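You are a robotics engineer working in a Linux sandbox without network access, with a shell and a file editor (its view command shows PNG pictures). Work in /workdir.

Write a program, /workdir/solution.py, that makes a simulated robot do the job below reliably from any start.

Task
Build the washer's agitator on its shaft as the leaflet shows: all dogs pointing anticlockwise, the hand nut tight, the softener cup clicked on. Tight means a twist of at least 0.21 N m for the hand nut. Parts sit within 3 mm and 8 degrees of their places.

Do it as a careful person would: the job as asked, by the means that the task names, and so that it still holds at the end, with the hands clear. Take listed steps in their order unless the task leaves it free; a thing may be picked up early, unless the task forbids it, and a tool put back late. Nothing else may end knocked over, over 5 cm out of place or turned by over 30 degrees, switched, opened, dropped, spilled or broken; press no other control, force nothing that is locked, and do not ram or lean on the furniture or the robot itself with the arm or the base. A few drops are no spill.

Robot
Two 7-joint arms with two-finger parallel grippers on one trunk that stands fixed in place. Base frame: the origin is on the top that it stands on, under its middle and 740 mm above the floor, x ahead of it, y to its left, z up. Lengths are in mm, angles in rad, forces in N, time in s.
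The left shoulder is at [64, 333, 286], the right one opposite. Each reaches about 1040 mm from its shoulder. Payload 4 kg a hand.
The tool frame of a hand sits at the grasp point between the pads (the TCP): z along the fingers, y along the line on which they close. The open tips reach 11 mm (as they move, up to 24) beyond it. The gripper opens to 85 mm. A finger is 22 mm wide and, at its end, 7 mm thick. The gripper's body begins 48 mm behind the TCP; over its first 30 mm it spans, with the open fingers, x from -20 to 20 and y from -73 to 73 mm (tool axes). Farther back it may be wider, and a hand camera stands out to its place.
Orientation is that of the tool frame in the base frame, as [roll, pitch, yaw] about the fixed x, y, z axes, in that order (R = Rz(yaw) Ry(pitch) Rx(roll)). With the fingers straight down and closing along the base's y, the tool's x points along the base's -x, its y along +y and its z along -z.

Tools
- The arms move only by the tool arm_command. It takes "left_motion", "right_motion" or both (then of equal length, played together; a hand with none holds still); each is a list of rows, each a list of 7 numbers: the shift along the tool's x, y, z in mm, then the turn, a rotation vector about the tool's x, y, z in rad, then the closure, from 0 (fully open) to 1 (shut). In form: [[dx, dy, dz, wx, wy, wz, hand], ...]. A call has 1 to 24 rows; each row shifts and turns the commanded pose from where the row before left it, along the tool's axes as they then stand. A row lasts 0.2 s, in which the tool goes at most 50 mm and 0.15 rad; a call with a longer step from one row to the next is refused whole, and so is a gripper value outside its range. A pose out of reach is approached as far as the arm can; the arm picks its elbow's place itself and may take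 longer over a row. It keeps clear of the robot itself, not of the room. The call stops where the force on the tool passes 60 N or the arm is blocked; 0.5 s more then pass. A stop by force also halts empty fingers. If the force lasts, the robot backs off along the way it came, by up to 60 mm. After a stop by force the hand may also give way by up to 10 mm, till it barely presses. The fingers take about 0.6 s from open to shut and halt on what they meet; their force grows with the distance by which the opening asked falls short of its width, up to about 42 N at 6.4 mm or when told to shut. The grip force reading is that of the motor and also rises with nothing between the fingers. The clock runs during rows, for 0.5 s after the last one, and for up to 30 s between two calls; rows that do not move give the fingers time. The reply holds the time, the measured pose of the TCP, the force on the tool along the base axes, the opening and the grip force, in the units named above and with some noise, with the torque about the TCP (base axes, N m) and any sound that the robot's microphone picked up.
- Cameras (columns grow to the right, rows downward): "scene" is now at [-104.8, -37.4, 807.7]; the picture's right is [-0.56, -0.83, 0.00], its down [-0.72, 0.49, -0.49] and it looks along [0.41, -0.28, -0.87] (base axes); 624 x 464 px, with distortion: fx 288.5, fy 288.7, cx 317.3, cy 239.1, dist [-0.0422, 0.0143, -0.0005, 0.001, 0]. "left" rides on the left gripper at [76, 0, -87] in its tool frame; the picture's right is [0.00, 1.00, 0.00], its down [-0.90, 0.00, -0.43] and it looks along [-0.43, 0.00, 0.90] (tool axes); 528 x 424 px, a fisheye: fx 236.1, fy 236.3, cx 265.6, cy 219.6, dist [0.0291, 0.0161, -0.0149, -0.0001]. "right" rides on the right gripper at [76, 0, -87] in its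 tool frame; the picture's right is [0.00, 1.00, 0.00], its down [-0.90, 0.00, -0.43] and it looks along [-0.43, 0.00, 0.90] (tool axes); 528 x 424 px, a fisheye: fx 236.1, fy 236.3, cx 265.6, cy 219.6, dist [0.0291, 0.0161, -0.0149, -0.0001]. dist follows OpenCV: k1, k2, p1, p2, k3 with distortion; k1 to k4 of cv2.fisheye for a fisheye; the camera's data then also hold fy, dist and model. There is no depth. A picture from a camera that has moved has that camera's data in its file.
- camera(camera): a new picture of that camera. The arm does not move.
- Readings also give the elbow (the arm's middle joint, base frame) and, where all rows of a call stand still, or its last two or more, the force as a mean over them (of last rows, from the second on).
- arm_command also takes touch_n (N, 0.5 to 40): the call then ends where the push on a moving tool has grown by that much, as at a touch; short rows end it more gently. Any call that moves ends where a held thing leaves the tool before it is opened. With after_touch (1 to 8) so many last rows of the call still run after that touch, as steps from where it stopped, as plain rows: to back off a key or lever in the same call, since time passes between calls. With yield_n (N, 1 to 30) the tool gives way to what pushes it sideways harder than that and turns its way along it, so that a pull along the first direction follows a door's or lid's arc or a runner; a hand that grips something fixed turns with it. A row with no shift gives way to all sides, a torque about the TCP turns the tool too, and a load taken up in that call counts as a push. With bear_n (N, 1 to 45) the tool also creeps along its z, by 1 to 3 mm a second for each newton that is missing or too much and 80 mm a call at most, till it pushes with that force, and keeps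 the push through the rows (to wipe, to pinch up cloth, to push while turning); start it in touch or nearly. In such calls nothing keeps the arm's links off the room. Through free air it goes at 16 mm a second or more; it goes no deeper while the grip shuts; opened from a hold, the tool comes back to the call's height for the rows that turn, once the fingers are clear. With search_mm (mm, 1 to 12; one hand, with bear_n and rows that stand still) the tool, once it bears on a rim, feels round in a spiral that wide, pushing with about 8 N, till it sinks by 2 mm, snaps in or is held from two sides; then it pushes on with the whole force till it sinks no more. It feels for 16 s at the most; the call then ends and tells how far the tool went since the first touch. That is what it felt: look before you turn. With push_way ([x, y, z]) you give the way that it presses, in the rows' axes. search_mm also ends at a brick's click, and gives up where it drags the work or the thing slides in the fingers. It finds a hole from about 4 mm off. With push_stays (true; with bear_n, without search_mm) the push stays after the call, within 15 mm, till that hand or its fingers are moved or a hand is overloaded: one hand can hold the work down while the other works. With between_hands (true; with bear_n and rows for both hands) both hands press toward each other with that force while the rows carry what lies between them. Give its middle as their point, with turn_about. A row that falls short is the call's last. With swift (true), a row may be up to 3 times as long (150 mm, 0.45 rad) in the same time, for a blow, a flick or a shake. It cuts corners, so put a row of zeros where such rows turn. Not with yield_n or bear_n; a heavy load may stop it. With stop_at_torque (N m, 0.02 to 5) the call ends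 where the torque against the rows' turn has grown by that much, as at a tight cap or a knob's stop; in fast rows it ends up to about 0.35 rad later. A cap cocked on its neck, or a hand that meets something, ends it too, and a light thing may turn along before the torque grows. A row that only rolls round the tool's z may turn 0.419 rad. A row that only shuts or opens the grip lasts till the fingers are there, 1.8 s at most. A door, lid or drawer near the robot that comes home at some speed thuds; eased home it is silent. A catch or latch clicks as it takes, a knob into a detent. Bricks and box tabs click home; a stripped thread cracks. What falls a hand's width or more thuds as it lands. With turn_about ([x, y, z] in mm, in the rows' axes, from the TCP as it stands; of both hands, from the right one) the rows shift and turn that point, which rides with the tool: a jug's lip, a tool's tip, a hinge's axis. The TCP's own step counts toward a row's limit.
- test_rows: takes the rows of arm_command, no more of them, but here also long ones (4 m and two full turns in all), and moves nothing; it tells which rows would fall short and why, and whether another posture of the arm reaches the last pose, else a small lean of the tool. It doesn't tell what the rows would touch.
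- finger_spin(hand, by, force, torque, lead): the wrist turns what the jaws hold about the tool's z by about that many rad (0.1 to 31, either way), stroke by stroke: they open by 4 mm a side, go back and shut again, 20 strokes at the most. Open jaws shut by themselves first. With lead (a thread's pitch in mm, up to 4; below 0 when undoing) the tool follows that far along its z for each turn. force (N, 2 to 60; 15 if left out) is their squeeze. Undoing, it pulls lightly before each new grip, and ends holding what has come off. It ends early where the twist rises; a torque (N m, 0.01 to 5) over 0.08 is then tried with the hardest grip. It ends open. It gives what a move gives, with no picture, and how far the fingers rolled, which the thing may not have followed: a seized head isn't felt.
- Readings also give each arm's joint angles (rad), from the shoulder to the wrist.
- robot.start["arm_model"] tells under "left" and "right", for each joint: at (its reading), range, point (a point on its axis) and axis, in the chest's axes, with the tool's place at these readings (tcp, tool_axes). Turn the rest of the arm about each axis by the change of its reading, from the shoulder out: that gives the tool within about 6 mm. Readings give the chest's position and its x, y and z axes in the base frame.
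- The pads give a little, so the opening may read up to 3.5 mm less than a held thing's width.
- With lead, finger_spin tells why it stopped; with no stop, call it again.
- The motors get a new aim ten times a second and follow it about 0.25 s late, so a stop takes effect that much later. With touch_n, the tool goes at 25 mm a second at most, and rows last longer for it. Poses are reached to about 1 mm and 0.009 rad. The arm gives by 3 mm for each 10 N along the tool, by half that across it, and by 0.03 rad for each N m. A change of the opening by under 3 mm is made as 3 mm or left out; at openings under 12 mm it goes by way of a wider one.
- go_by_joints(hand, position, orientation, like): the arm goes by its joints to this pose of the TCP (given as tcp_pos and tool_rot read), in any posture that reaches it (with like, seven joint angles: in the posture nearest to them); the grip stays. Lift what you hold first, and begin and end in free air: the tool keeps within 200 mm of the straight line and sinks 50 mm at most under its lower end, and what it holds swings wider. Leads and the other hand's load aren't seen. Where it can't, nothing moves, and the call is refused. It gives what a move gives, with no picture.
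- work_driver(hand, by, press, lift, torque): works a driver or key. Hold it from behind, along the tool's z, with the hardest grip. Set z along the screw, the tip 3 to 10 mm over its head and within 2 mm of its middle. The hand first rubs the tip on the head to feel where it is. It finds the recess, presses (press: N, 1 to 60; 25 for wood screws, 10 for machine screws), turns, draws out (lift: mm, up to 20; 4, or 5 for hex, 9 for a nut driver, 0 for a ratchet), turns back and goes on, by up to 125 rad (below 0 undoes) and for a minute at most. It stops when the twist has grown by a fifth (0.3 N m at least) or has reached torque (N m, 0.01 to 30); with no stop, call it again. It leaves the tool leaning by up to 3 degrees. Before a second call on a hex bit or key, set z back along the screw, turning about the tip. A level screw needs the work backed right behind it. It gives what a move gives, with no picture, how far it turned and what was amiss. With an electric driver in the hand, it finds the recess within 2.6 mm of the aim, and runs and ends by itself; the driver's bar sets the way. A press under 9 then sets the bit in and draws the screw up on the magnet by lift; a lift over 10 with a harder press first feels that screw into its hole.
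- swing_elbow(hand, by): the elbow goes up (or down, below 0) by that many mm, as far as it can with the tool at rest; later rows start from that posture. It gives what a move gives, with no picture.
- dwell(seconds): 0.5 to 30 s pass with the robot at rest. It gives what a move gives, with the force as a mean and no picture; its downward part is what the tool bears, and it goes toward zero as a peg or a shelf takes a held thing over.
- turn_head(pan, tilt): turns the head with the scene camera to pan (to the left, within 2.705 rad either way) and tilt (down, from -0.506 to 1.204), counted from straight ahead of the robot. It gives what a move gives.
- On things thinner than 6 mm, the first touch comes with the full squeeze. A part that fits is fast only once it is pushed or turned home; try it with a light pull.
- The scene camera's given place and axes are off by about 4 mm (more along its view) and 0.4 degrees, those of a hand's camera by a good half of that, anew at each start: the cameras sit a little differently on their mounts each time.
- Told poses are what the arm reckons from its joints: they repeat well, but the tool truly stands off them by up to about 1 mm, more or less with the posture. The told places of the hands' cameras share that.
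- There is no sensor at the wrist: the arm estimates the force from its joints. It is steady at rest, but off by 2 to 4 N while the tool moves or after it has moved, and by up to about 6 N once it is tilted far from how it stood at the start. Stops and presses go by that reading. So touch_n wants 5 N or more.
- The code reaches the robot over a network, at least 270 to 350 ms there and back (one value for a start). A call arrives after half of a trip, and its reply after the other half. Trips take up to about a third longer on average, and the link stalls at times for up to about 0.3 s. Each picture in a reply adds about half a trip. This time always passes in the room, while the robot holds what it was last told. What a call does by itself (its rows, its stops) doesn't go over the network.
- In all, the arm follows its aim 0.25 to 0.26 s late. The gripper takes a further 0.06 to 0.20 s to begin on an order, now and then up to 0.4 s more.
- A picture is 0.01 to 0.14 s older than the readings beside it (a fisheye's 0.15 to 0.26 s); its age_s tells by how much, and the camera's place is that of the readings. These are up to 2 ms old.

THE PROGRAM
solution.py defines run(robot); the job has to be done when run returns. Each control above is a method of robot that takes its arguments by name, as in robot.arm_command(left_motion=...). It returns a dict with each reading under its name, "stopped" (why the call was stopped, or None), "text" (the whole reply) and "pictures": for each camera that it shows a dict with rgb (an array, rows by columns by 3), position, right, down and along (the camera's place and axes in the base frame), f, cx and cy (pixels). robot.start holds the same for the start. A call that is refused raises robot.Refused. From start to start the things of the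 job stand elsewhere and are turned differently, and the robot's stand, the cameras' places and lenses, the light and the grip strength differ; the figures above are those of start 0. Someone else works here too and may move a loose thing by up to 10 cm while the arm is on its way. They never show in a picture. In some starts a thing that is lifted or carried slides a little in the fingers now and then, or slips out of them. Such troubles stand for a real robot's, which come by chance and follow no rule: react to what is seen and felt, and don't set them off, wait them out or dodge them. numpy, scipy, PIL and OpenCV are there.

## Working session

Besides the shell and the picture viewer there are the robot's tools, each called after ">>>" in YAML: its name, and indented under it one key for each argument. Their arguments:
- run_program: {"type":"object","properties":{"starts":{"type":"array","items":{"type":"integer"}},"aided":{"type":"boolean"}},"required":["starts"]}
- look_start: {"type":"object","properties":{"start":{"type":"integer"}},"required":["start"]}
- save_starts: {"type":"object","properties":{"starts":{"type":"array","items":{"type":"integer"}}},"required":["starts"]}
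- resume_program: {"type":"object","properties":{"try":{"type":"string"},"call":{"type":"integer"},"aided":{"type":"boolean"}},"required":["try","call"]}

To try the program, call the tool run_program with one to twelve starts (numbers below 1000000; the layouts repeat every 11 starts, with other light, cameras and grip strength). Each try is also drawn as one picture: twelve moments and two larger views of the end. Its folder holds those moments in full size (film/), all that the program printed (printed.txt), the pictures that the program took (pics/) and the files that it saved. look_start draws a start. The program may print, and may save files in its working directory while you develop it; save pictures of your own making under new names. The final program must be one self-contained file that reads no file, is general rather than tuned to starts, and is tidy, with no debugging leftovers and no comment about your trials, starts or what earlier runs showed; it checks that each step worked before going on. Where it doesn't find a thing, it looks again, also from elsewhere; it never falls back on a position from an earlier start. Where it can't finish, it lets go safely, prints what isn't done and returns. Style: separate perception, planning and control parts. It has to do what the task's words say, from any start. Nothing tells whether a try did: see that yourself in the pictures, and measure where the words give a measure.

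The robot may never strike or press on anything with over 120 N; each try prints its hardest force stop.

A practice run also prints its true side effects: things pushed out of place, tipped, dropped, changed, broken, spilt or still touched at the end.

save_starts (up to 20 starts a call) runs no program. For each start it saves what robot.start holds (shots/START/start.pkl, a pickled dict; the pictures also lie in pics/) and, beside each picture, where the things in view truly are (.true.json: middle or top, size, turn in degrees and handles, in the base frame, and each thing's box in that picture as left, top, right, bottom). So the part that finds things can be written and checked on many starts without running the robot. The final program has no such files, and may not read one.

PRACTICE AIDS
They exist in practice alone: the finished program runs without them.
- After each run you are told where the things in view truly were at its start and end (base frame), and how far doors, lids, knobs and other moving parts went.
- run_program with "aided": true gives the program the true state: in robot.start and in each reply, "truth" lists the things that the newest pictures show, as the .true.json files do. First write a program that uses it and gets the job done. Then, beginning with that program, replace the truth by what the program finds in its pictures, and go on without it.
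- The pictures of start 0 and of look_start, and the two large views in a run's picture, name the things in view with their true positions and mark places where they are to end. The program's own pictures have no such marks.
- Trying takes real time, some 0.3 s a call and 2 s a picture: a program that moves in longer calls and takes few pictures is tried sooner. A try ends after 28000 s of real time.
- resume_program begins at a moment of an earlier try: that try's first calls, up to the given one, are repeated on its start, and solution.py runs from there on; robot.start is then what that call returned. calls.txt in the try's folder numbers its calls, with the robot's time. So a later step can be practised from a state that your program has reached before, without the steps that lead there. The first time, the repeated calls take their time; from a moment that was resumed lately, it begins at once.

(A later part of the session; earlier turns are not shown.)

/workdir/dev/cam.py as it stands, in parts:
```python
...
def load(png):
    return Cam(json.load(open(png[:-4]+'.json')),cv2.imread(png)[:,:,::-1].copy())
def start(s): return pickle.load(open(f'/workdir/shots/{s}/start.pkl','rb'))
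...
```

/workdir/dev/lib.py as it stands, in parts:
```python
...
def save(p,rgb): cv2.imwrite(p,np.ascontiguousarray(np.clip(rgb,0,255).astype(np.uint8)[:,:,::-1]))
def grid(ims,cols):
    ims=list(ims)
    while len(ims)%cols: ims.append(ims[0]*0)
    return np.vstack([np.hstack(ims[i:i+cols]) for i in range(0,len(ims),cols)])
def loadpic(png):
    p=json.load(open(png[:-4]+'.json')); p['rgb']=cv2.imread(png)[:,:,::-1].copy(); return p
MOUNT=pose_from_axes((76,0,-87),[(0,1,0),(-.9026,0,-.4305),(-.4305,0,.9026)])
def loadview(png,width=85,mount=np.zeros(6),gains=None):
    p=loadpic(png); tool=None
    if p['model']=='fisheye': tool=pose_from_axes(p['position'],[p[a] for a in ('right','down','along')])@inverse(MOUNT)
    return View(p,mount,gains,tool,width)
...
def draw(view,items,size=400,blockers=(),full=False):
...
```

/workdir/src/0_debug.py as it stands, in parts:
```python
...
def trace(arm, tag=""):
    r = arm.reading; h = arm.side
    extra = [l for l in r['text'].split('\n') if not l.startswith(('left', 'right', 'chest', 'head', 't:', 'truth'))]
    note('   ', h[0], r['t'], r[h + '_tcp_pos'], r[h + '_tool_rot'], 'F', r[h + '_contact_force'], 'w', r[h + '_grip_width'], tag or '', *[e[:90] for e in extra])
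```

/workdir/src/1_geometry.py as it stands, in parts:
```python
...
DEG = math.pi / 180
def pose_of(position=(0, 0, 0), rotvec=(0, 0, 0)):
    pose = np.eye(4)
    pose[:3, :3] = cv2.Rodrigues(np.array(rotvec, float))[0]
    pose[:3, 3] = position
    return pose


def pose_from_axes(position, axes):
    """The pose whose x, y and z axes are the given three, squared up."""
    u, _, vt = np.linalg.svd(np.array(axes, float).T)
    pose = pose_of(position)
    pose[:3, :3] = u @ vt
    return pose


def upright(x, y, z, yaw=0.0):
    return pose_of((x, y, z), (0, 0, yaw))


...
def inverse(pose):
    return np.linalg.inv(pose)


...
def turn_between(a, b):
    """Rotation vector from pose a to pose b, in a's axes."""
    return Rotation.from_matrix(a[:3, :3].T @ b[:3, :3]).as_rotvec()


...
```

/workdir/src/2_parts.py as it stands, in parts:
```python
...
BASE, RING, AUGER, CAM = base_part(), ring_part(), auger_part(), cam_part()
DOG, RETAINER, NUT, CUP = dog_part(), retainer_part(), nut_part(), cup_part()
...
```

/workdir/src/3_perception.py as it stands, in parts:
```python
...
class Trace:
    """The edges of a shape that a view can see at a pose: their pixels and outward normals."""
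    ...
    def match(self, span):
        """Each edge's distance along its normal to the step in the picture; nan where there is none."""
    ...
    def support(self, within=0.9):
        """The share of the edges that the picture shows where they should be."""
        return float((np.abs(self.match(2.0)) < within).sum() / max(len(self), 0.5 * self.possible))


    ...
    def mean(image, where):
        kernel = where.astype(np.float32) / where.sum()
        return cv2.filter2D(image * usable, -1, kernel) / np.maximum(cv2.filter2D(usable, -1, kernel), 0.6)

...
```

```bash
cd /workdir/runs/021_start11; n=$(grep -n 'grip hand nut' trace.txt | head -1 | cut -d: -f1); sed -n "$((n+3)),$((n+42))p" trace.txt | cut -c1-200; grep -c spin trace.txt; cut -d' ' -f1-4 calls.txt | awk '{print $3}' | sort | uniq -c | sort -rn | head; sed -n '300,304p' calls.txt | cut -c1-200; grep -v '^    ' trace.txt | cut -d' ' -f1-2 | sort | uniq -c | sort -rn | head -8; grep -n "limit" trace.txt | cut -c1-200
```

```text
    r 641.5 [273.0, -208.7, 292.8] [3.142, -0.002, 0.527] F [-2.0, -0.7, -0.3] w 29.6 joints
    r 643.0 [200.2, -250.2, 292.3] [3.142, -0.002, 0.525] F [0.8, 1.5, -0.5] w 29.6 
recheck [-0.19  0.17  0.39] [-0.1  0.2 -0. ] 1.0
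    r 646.1 [200.4, -250.0, 262.6] [3.142, 0.0, 0.525] F [-2.2, 0.1, 0.3] w 29.6 
    r 647.9 [199.4, -250.1, 253.1] [-3.14, 0.002, 0.525] F [-0.1, 0.0, 1.6] w 29.6 {'touch_n': 12} stopped in row 5 (right hand): the force on the tool changed by as much as was asked; the 
lowered hand nut [-0.9 -0.2  7.5] 225.0
    r 649.4 [199.4, -250.1, 253.0] [-3.14, 0.003, 0.525] F [-4.0, -0.6, 4.8] w 29.6 {'bear_n': 5}
    r 700.7 [199.9, -249.8, 250.5] [-3.135, -0.003, 2.239] F [-1.1, 1.1, -1.7] w 44.9 spin fingers rolled: 13.998 strokes: 5
    r 702.9 [199.2, -249.8, 250.7] [3.14, 0.001, 1.492] F [-1.3, 0.5, 0.0] w 44.9 
    r 705.6 [200.0, -249.8, 251.0] [3.14, 0.0, 1.492] F [-2.0, 1.1, -0.3] w 29.6 spin fingers rolled: 0.0 strokes: 0 stopped: the wrist has no room to roll
    r 707.3 [200.0, -249.8, 250.9] [3.14, 0.001, 1.492] F [-2.1, 1.1, -0.4] w 29.6 
    r 709.9 [200.0, -249.8, 251.0] [3.14, 0.001, 1.492] F [-2.0, 1.1, -0.1] w 29.6 spin fingers rolled: 0.0 strokes: 0 stopped: the wrist has no room to roll
    r 711.5 [200.0, -249.7, 250.9] [3.14, 0.001, 1.492] F [-2.1, 1.2, -0.5] w 29.6 
    r 714.1 [200.0, -249.7, 251.0] [3.14, 0.001, 1.49] F [-2.0, 1.1, -0.1] w 29.6 spin fingers rolled: 0.0 strokes: 0 stopped: the wrist has no room to roll
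    r 715.8 [200.0, -249.7, 250.9] [3.14, 0.001, 1.49] F [-2.1, 1.1, -0.5] w 29.6 
    r 718.4 [200.0, -249.7, 250.9] [3.14, 0.001, 1.49] F [-2.1, 1.1, 0.0] w 29.6 spin fingers rolled: 0.0 strokes: 0 stopped: the wrist has no room to roll
    r 720.0 [200.0, -249.7, 250.8] [3.14, 0.001, 1.49] F [-2.1, 1.1, -0.5] w 29.6 
    r 722.7 [200.0, -249.6, 250.9] [3.14, 0.001, 1.49] F [-2.0, 1.1, -0.2] w 29.6 spin fingers rolled: 0.0 strokes: 0 stopped: the wrist has no room to roll
    r 724.4 [200.0, -249.6, 250.8] [3.14, 0.0, 1.49] F [-2.1, 1.1, -0.5] w 29.6 
    r 727.0 [200.0, -249.6, 250.9] [3.14, 0.0, 1.489] F [-2.0, 1.1, -0.1] w 29.6 spin fingers rolled: 0.0 strokes: 0 stopped: the wrist has no room to roll
    r 728.6 [200.0, -249.6, 250.8] [3.14, 0.0, 1.489] F [-2.1, 1.1, -0.4] w 29.6 
    r 731.0 [200.0, -249.6, 250.9] [3.14, 0.0, 1.489] F [-2.1, 1.0, 0.1] w 29.6 spin fingers rolled: 0.0 strokes: 0 stopped: the wrist has no room to roll
    r 732.5 [200.0, -249.5, 250.8] [3.14, 0.0, 1.489] F [-2.1, 1.2, -0.4] w 29.6 
    r 735.1 [200.0, -249.5, 250.8] [3.14, 0.0, 1.489] F [-2.1, 1.2, -0.1] w 29.6 spin fingers rolled: 0.0 strokes: 0 stopped: the wrist has no room to roll
    r 736.8 [200.0, -249.5, 250.7] [3.14, 0.0, 1.489] F [-2.1, 1.2, -0.4] w 29.6 
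    r 739.4 [200.0, -249.5, 250.8] [3.14, 0.0, 1.489] F [-2.1, 1.2, -0.1] w 29.6 spin fingers rolled: 0.0 strokes: 0 stopped: the wrist has no room to roll
    r 741.0 [200.0, -249.4, 250.7] [3.14, 0.0, 1.487] F [-2.1, 1.2, -0.4] w 29.6 
    r 743.7 [200.0, -249.4, 250.8] [3.14, 0.0, 1.487] F [-2.0, 1.1, -0.1] w 29.6 spin fingers rolled: 0.0 strokes: 0 stopped: the wrist has no room to roll
    r 745.3 [200.0, -249.5, 250.7] [3.14, 0.0, 1.487] F [-1.2, 1.0, -0.2] w 29.6 
    r 748.0 [200.0, -249.5, 250.7] [3.14, 0.0, 1.487] F [-1.1, 1.0, 0.2] w 29.6 spin fingers rolled: 0.0 strokes: 0 stopped: the wrist has no room to roll
    r 749.6 [200.0, -249.5, 250.7] [3.14, 0.0, 1.487] F [-1.4, 1.1, -0.1] w 29.6 
    r 752.2 [200.0, -249.5, 250.7] [3.14, 0.0, 1.487] F [-1.3, 1.3, 0.3] w 29.6 spin fingers rolled: 0.0 strokes: 0 stopped: the wrist has no room to roll
    r 753.8 [200.0, -249.4, 250.6] [3.14, 0.0, 1.487] F [-1.5, 1.3, -0.1] w 29.6 
    r 756.4 [200.0, -249.4, 250.7] [3.14, 0.0, 1.487] F [-1.3, 1.3, 0.2] w 29.6 spin fingers rolled: 0.0 strokes: 0 stopped: the wrist has no room to roll
    r 758.5 [200.0, -249.5, 250.6] [-3.141, 0.002, 1.487] F [-2.0, 0.7, 0.3] w 29.6 
    r 761.2 [200.0, -249.6, 250.6] [3.141, 0.002, 1.496] F [-1.7, -0.1, 0.5] w 29.6 spin fingers rolled: 0.0 strokes: 0 stopped: the wrist has no room to roll
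    r 762.7 [200.0, -249.5, 250.5] [-3.142, 0.002, 1.494] F [-1.9, 0.4, 0.2] w 29.6 
    r 765.4 [200.0, -249.5, 250.6] [-3.142, 0.002, 1.494] F [-1.9, 0.3, 0.6] w 29.6 spin fingers rolled: 0.0 strokes: 0 stopped: the wrist has no room to roll
    r 766.9 [200.0, -249.4, 250.5] [-3.142, 0.002, 1.494] F [-1.9, 0.3, 0.2] w 29.6 
    r 769.6 [200.0, -249.5, 250.6] [-3.142, 0.002, 1.494] F [-1.9, 0.4, 0.6] w 29.6 spin fingers rolled: 0.0 strokes: 0 stopped: the wrist has no room to roll
4695
  10453 s
300 496.5 s arm_command
301 497.5 s arm_command
302 498.5 s arm_command
303 499.6 s arm_command
304 500.6 s arm_command
     27 map [('softener
     23 approach hand
     20 not there
     19 lowered dog
      5 map [('dog',
      4 grip dog
      4 confirm dog
      4 approach dog
9865:    r 20874.9 [-220.2, -420.2, 317.2] [3.021, 0.267, -2.122] F [-1.2, -0.2, 0.1] w 29.6 joints stops so far: 1, the hardest at 60 N stopped (right hand): the force on the tool passed its limit at
```

```bash
cd /workdir/dev; cat >> lib.py <<'E'
def runviews(run,mount=np.zeros(6)):
    fs=[f for f in sorted(glob.glob(f'/workdir/runs/{run}/pics/*_right.png'),key=lambda f:int(f.split('/')[-1].split('_')[0])) if '/000_' not in f]
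    return fs,loadview(fs[0]).gains
E
cat > t11.py <<'E'
from lib import *
fs,g=runviews('021_start11'); M=np.array([.18,.77,4.72,-.0025,.0039,.0005])
ims=[]
W={BASE:43.7,RING:56.4,AUGER:4.7,CAM:23.7,DOG:12.7,RETAINER:23.7,NUT:29.6}
G=[(BASE,(-.84,.68,174.2),-144.6),(RING,(-.07,1.33,21.71),-44.8),(AUGER,(-1.21,-44.24,99.78),60),(CAM,(-.78,.93,37.9),37.5),(DOG,(-.29,-.03,35.3),91.3),(DOG,(-.21,1.1,34.8),89.4),(DOG,(-.13,1.08,34.2),89.4),(DOG,(-1.09,.87,34.1),-88.8)]
for k,(part,p,y) in enumerate(G):
    grip=upright(*p,y*DEG)@pose_of(rotvec=(math.pi,0,0))
    for j in (1,2):
        v=loadview(fs[8+4*k+j],W[part],M,g); ims.append(draw(v,[(part.shape,v.tool@grip)],380)); print(fs[8+4*k+j][-13:],v.tool[:3,3].round(),round(Trace(v,part.shape,v.tool@grip).support(),2))
save('../tmp/a.png',grid(ims,4))
E
python3 t11.py
```

```text
044_right.png [340. -61. 380.] 0.06
050_right.png [ 171. -613.  275.] 0.04
078_right.png [ 201. -249.  275.] 0.11
087_right.png [ 323. -411.  122.] 0.11
116_right.png [ 200. -250.  277.] 0.09
124_right.png [202. -61. 201.] 0.05
149_right.png [ 223. -290.  277.] 0.06
157_right.png [322. -48. 139.] 0.12
180_right.png [ 198. -251.  277.] 0.17
188_right.png [ 68. 110. 135.] 0.0
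286_right.png [ 197. -283.  276.] 0.19
294_right.png [ 408. -113.  135.] 0.0
316_right.png [ 230. -249.  276.] 0.02
324_right.png [ 378. -223.  134.] 0.0
365_right.png [ 169. -252.  276.] 0.0
372_right.png [318. 217. 136.] 0.0
```

View /workdir/tmp/a.png

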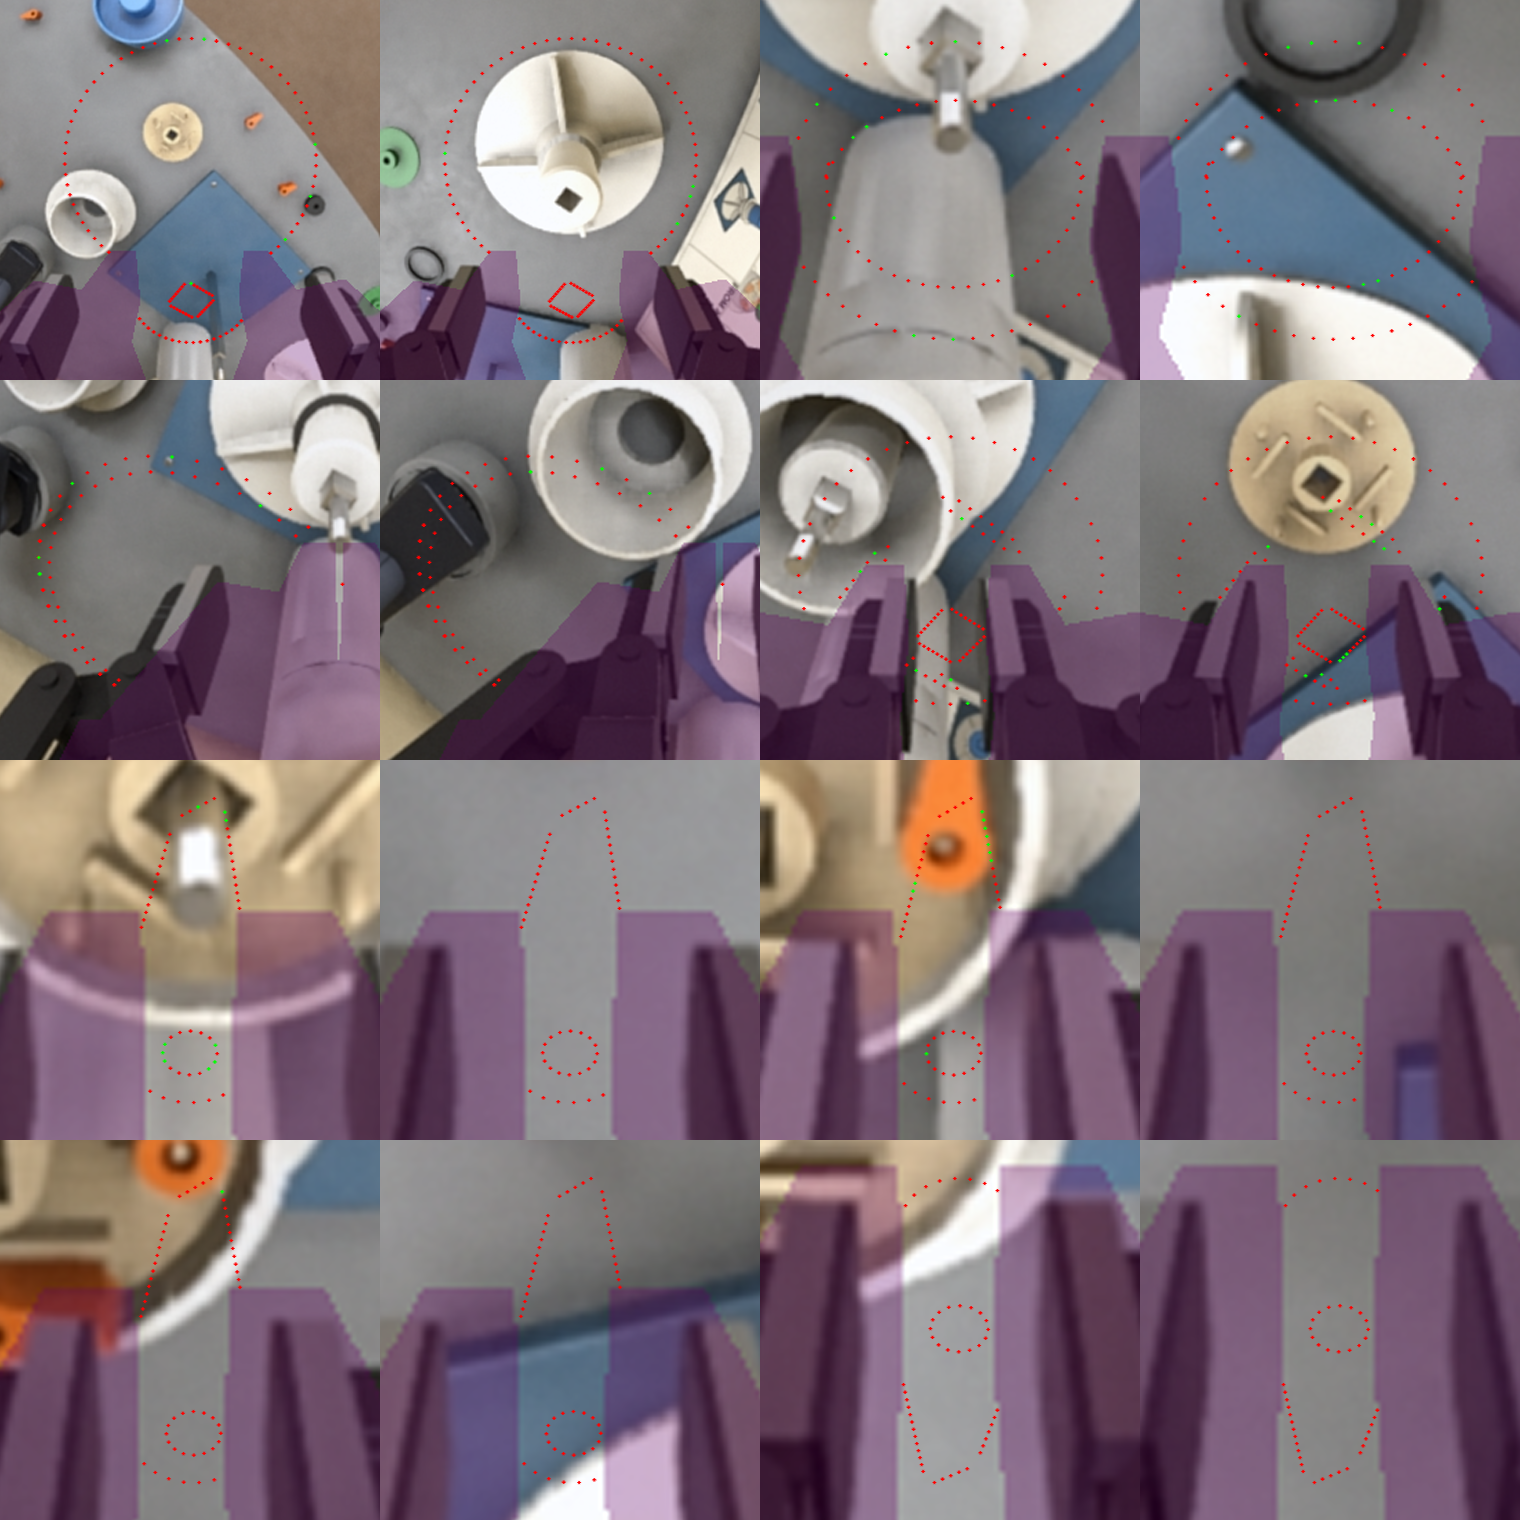

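```bash
cd /workdir/dev; sed -i 's/8+4\*k+j/10+4*k+j/g' t11.py; python3 t11.py
```

```text
059_right.png [ 172. -613.  174.] 0.7
067_right.png [ 200. -252.  439.] 0.66
095_right.png [ 323. -411.   22.] 0.31
102_right.png [ 199. -251.  286.] 0.27
132_right.png [203. -61. 100.] 0.38
139_right.png [ 223. -290.  365.] 0.4
165_right.png [320. -48.  38.] 0.32
171_right.png [ 200. -251.  303.] 0.27
197_right.png [ 70. 108.  36.] 0.32
204_right.png [ 201. -282.  301.] 0.36
302_right.png [ 408. -112.   35.] 0.41
309_right.png [ 230. -250.  299.] 0.31
331_right.png [ 378. -221.   35.] 0.35
338_right.png [ 170. -251.  300.] 0.46
381_right.png [315. 216.  35.] 0.39
387_right.png [ 201. -219.  300.] 0.35
```

View /workdir/tmp/a.png

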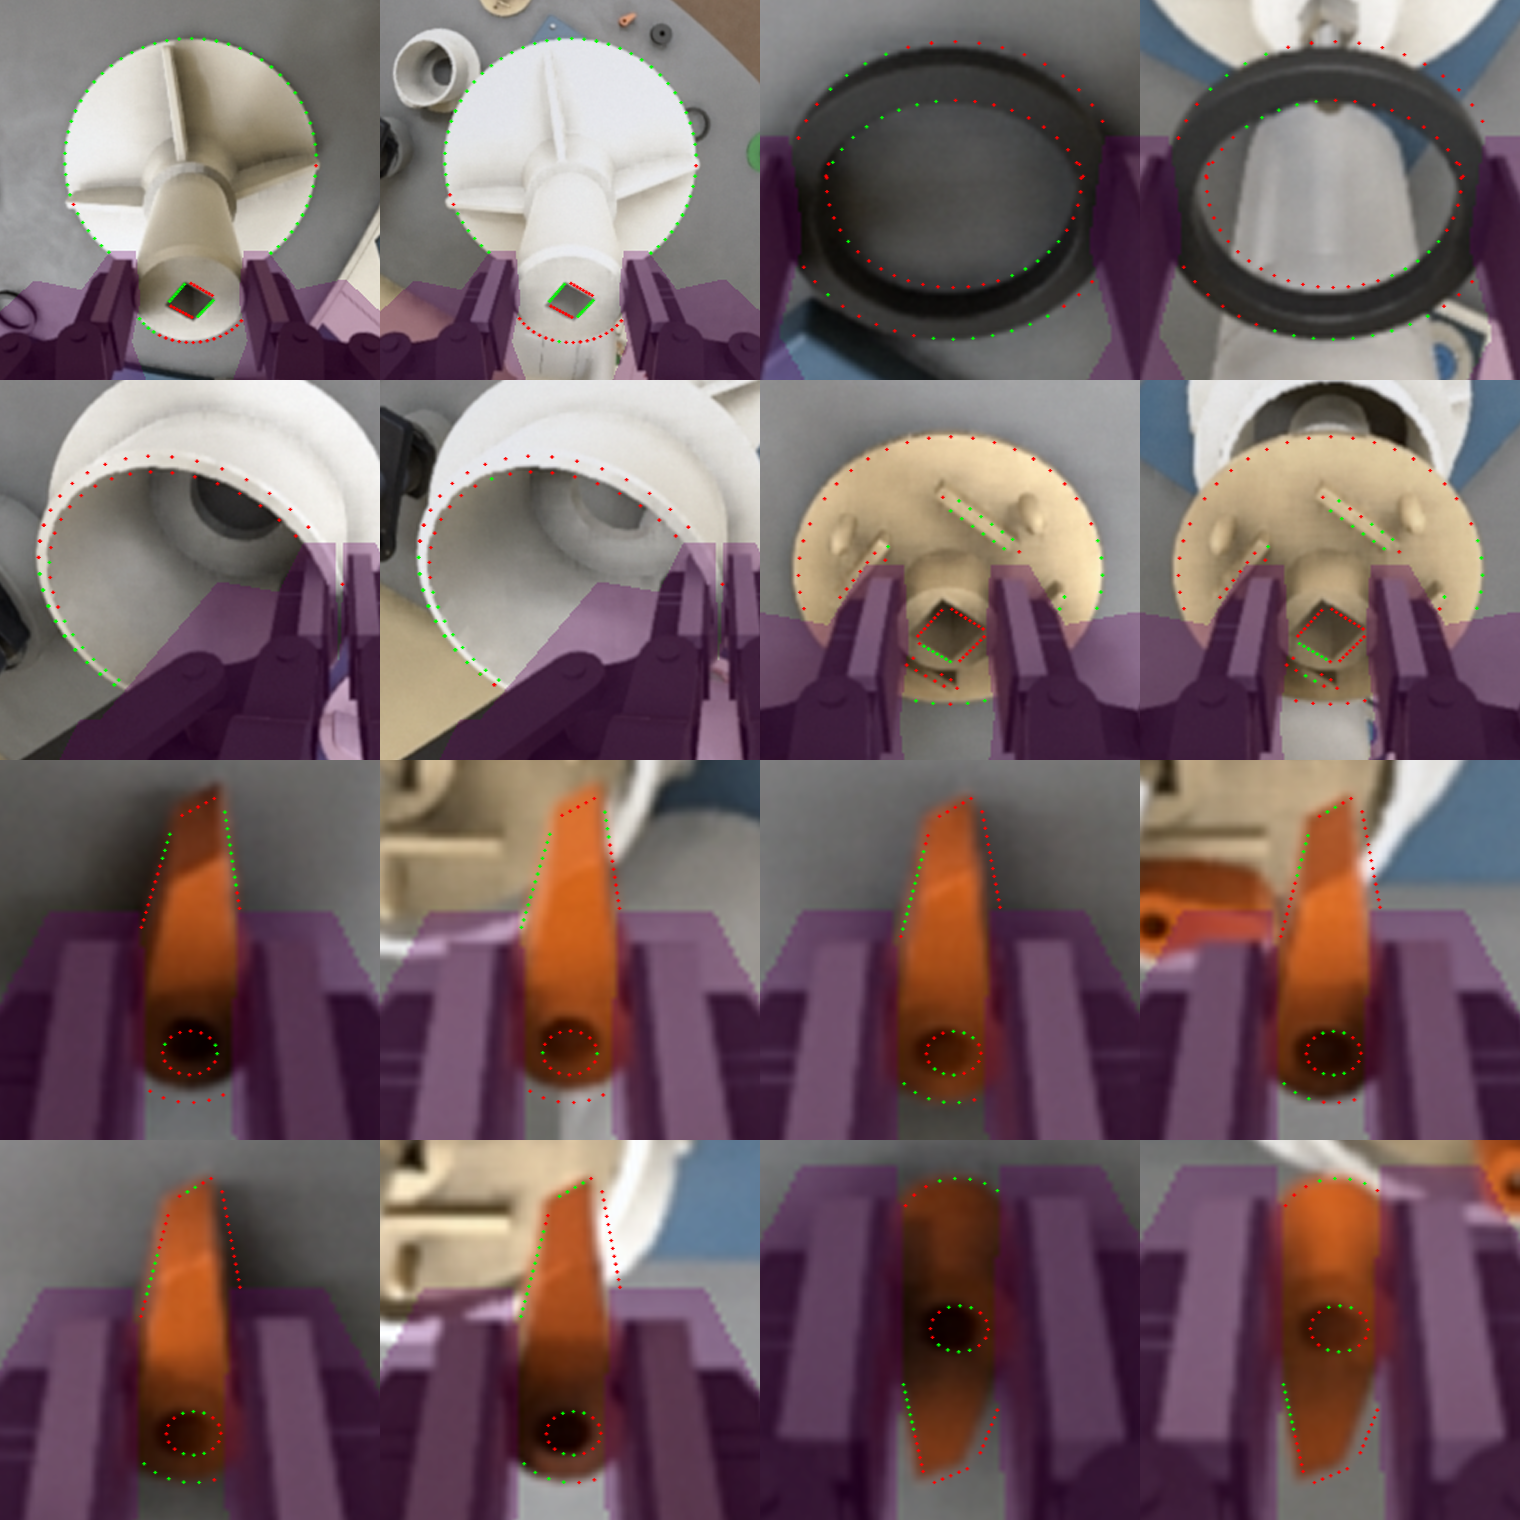

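```bash
cd /workdir/dev; cat > t12.py <<'E'
from lib import *
import re
def told(p): return pose_from_axes(p['position'],[p[a] for a in ('right','down','along')])
def tp(pos,rot): return pose_of(pos,Rotation.from_euler('xyz',rot).as_rotvec())
for s in (0,11,12,13,14):
    st=pickle.load(open(f'../shots/{s}/start.pkl','rb'))
    m=inverse(tp(st['right_tcp_pos'],st['right_tool_rot']))@told(st['pictures']['right']); print(s,m[:3,3].round(2),(turn_between(MOUNT,m)*1000).round(1))
fs,g=runviews('021_start11')
L=open('../runs/021_start11/trace.txt').read().split('\n')
for i,l in enumerate(L[:420]):
    if l.startswith('grip'): print(L[i-2][:150]); print(L[i-1][:150]); print(l)
for k in range(8): p=loadpic(fs[11+4*k]); t=told(p)@inverse(MOUNT); print(t[:3,3].round(2),Rotation.from_matrix(t[:3,:3]).as_euler('xyz').round(4))
E
python3 t12.py
```

```text
0 [ 74.5    0.18 -87.6 ] [ 0.5 -0.1  0.4]
11 [ 75.6   -0.73 -87.2 ] [ 0.1 -0.8 -0.9]
12 [ 76.16   0.32 -87.27] [ 2.9 -0.9 -1.1]
13 [ 75.2   -0.49 -87.5 ] [1.2 0.8 0.9]
14 [ 74.9   -0.19 -87.3 ] [-1.   0.7 -0.5]
    r 94.9 [171.5, -612.8, 174.6] [-3.14, -0.002, -1.306] F [-1.3, 1.0, 1.4] w 65.9 {'touch_n': 8.0}
    r 96.6 [171.5, -612.5, 174.3] [-3.14, -0.002, -1.306] F [1.0, 2.3, 2.8] w 43.7 
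grip vaned base [ -0.84   0.68 174.2 ] -144.6 0.81 moved [-0.11  0.45]
    r 151.7 [322.7, -409.3, 21.4] [3.138, 0.003, -0.782] F [0.8, 1.5, 0.9] w 72.2 {'touch_n': 8.0}
    r 154.0 [322.9, -409.4, 21.7] [3.138, 0.003, -0.782] F [1.0, 1.3, 1.1] w 56.9 
grip thrust ring [-0.07  1.33 21.71] -44.8 0.65 moved [-0.89 -0.37]
    r 202.4 [202.7, -59.5, 99.6] [-3.142, 0.002, 1.047] F [-1.1, 1.4, 1.1] w 20.3 {'touch_n': 8.0}
    r 204.0 [202.6, -59.5, 99.8] [-3.142, 0.004, 1.049] F [-1.5, 1.4, 1.4] w 5.1 
grip auger [ -1.21 -44.24  99.78] 60.0 0.82 moved [-0.34 -1.8 ]
    r 252.8 [320.1, -46.4, 37.4] [-3.142, -0.002, 0.784] F [-0.3, 2.2, 0.5] w 34.7 {'touch_n': 8.0}
    r 254.5 [320.3, -46.3, 37.9] [-3.14, -0.004, 0.784] F [-0.3, 2.2, 1.2] w 23.8 
grip drive cam [-0.78  0.93 37.9 ] 37.5 0.71 moved [-0.03 -0.5 ]
    r 300.7 [69.6, 109.4, 35.1] [-3.141, 0.005, 1.825] F [-1.5, 2.5, 1.0] w 25.0 {'touch_n': 8.0}
    r 302.1 [69.6, 109.5, 35.3] [-3.141, 0.003, 1.825] F [-1.5, 2.4, 1.3] w 12.9 
grip dog [-2.90e-01 -3.00e-02  3.53e+01] 91.3 0.62 moved [ 0.24 -0.09]
    r 427.1 [407.8, -110.4, 34.6] [-3.142, 0.0, -0.019] F [-0.4, 1.2, 1.0] w 25.0 {'touch_n': 8.0}
    r 428.5 [407.9, -110.4, 34.8] [-3.142, 0.0, -0.019] F [-0.3, 1.1, 1.3] w 12.9 
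grip dog [-0.21  1.1  34.8 ] 89.4 0.69 moved [-0.21 -0.55]
    r 475.9 [378.4, -220.3, 34.0] [3.14, 0.0, -0.278] F [-0.4, 1.0, 1.4] w 25.0 {'touch_n': 8.0}
    r 477.3 [378.6, -220.2, 34.2] [3.14, 0.0, -0.278] F [-0.3, 1.1, 1.7] w 12.9 
grip dog [-0.13  1.08 34.2 ] 89.4 0.65 moved [-0.36 -0.85]
    r 545.5 [315.7, 216.8, 33.6] [3.14, 0.001, -0.686] F [-0.3, 2.6, 1.2] w 25.0 {'touch_n': 8.0}
    r 547.1 [315.8, 217.0, 34.1] [-3.142, 0.001, -0.686] F [-0.5, 2.7, 1.4] w 12.9 
grip dog [-1.09  0.87 34.1 ] -88.8 0.92 moved [-1.17 -0.2 ]
    r 590.1 [378.0, -552.4, 29.9] [-3.138, 0.002, -0.527] F [-1.3, 0.3, 1.2] w 37.8 {'touch_n': 8.0}
    r 591.8 [378.1, -552.5, 30.0] [-3.138, 0.0, -0.527] F [-1.3, 0.2, 1.5] w 23.8 
grip retainer [-1.17  0.69 30.  ] -30.2 0.96 moved [-1.31  0.02]
    r 631.6 [400.5, -276.4, 27.9] [3.14, 0.0, 0.265] F [-1.5, 1.3, 2.4] w 46.4 {'touch_n': 8.0}
    r 633.2 [400.5, -276.4, 28.1] [3.14, 0.0, 0.265] F [-1.5, 1.2, 2.7] w 29.6 
grip hand nut [-0.95  0.83 28.1 ] 15.2 0.98 moved [-0.42 -0.65]
[ 171.66 -613.26  174.31] [-3.1397e+00 -2.5000e-03 -1.3037e+00]
[ 322.7  -410.76   21.97] [ 3.1371e+00  2.2000e-03 -7.8080e-01]
[202.58 -60.92 100.14] [3.1413e+00 3.1000e-03 1.0487e+00]
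[320.34 -47.61  38.4 ] [-3.141e+00 -2.600e-03  7.847e-01]
[ 69.89 108.16  35.66] [-3.1412  0.0048  1.8265]
[ 407.7  -111.54   34.81] [ 3.1413e+00  2.0000e-04 -1.8300e-02]
[ 378.46 -221.34   34.56] [ 3.1385e+00 -6.0000e-04 -2.7630e-01]
[315.3  216.2   34.61] [ 3.1411e+00  1.4000e-03 -6.8450e-01]
```

```bash
cd /workdir/dev; cat > t13.py <<'E'
from lib import *
import re
def told(p): return pose_from_axes(p['position'],[p[a] for a in ('right','down','along')])
for d in sorted(glob.glob('../runs/020_*')):
    R=[]
    for l in open(d+'/printed.txt'):
        m=re.match(r'\s+r [\d.]+ (\[.*?\]) (\[.*?\])',l)
        if m: R.append(pose_of(eval(m[1]),Rotation.from_euler('xyz',eval(m[2])).as_rotvec()))
    fs,g=runviews(d.split('/')[-1]); A=[];b=[];rot=[]
    for f in fs:
        c=told(json.load(open(f[:-4]+'.json'))); t=c@inverse(MOUNT)
        r=min(R,key=lambda r:np.abs(r-t)[:3,3].sum()+100*np.abs(r-t)[:3,:3].sum())
        A.append(np.c_[t[:3,:2],np.eye(3)]); b.append(t[:3,3]-r[:3,3]); rot.append(np.r_[turn_between(r,t),r[:3,:3]@turn_between(r,t)])
    A=np.vstack(A); b=np.concatenate(b); x=np.linalg.lstsq(A,b,rcond=None)[0]
    print(d[-2:],'tool xy',x[:2].round(2),'base',x[2:].round(2),'res',(b-A@x).std().round(2),'rot mean',(np.mean(rot,0)*1e3).round(1),'sd',(np.std(rot,0)*1e3).round(1))
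E
python3 t13.py
```

```text
11 tool xy [-0.31  0.08] base [ 0.15 -0.97  0.52] res 0.23 rot mean [-0.2  1.7 -0.5 -0.4 -0.8  0.5] sd [1.  2.3 1.4 2.2 2.  1.4]
12 tool xy [-0.23  0.12] base [-0.98  0.4   0.56] res 0.25 rot mean [-0.7  0.6 -0.4 -1.2  0.4  0.4] sd [1.6 2.7 1.3 2.2 2.  1.3]
13 tool xy [-0.25 -0.14] base [ 0.75 -0.69  0.66] res 0.26 rot mean [ 0.4  1.9  0.4  0.8 -0.3 -0.4] sd [1.1 2.4 1.4 2.7 1.7 1.4]
14 tool xy [-0.26  0.04] base [ 0.78 -0.38  0.47] res 0.25 rot mean [ 0.1  2.  -1.2  0.9 -1.2  1.2] sd [0.8 3.  1.6 2.7 2.1 1.6]
16 tool xy [-0.39  0.11] base [ 1.   -0.59  0.41] res 0.26 rot mean [-0.   2.3 -0.2  0.3 -1.7  0.2] sd [1.2 2.5 1.3 2.5 1.9 1.3]
17 tool xy [-0.03 -0.01] base [-0.42 -0.5   0.09] res 0.32 rot mean [-0.7  2.7 -0.1 -0.  -2.7  0.1] sd [1.3 2.6 1.4 2.5 1.6 1.4]
18 tool xy [-0.29 -0.  ] base [-0.59 -0.62  0.27] res 0.27 rot mean [-0.   1.5 -0.3  0.1 -0.3  0.3] sd [1.1 2.7 1.  2.7 1.7 1. ]
19 tool xy [-0.26 -0.16] base [-0.66  0.19  0.36] res 0.27 rot mean [-0.6  1.8  0.2 -0.6 -1.4 -0.2] sd [0.7 2.5 1.2 2.5 1.4 1.2]
20 tool xy [-0.16 -0.17] base [-0.58  0.37  0.41] res 0.23 rot mean [ 0.1  2.2  1.   0.9 -1.4 -1. ] sd [1.1 2.4 1.8 2.4 1.8 1.8]
21 tool xy [-0.34  0.06] base [-0.75 -0.14  0.43] res 0.28 rot mean [ 0.   2.  -1.2  0.3 -0.8  1.2] sd [0.9 2.6 1.8 2.7 1.9 1.8]
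```

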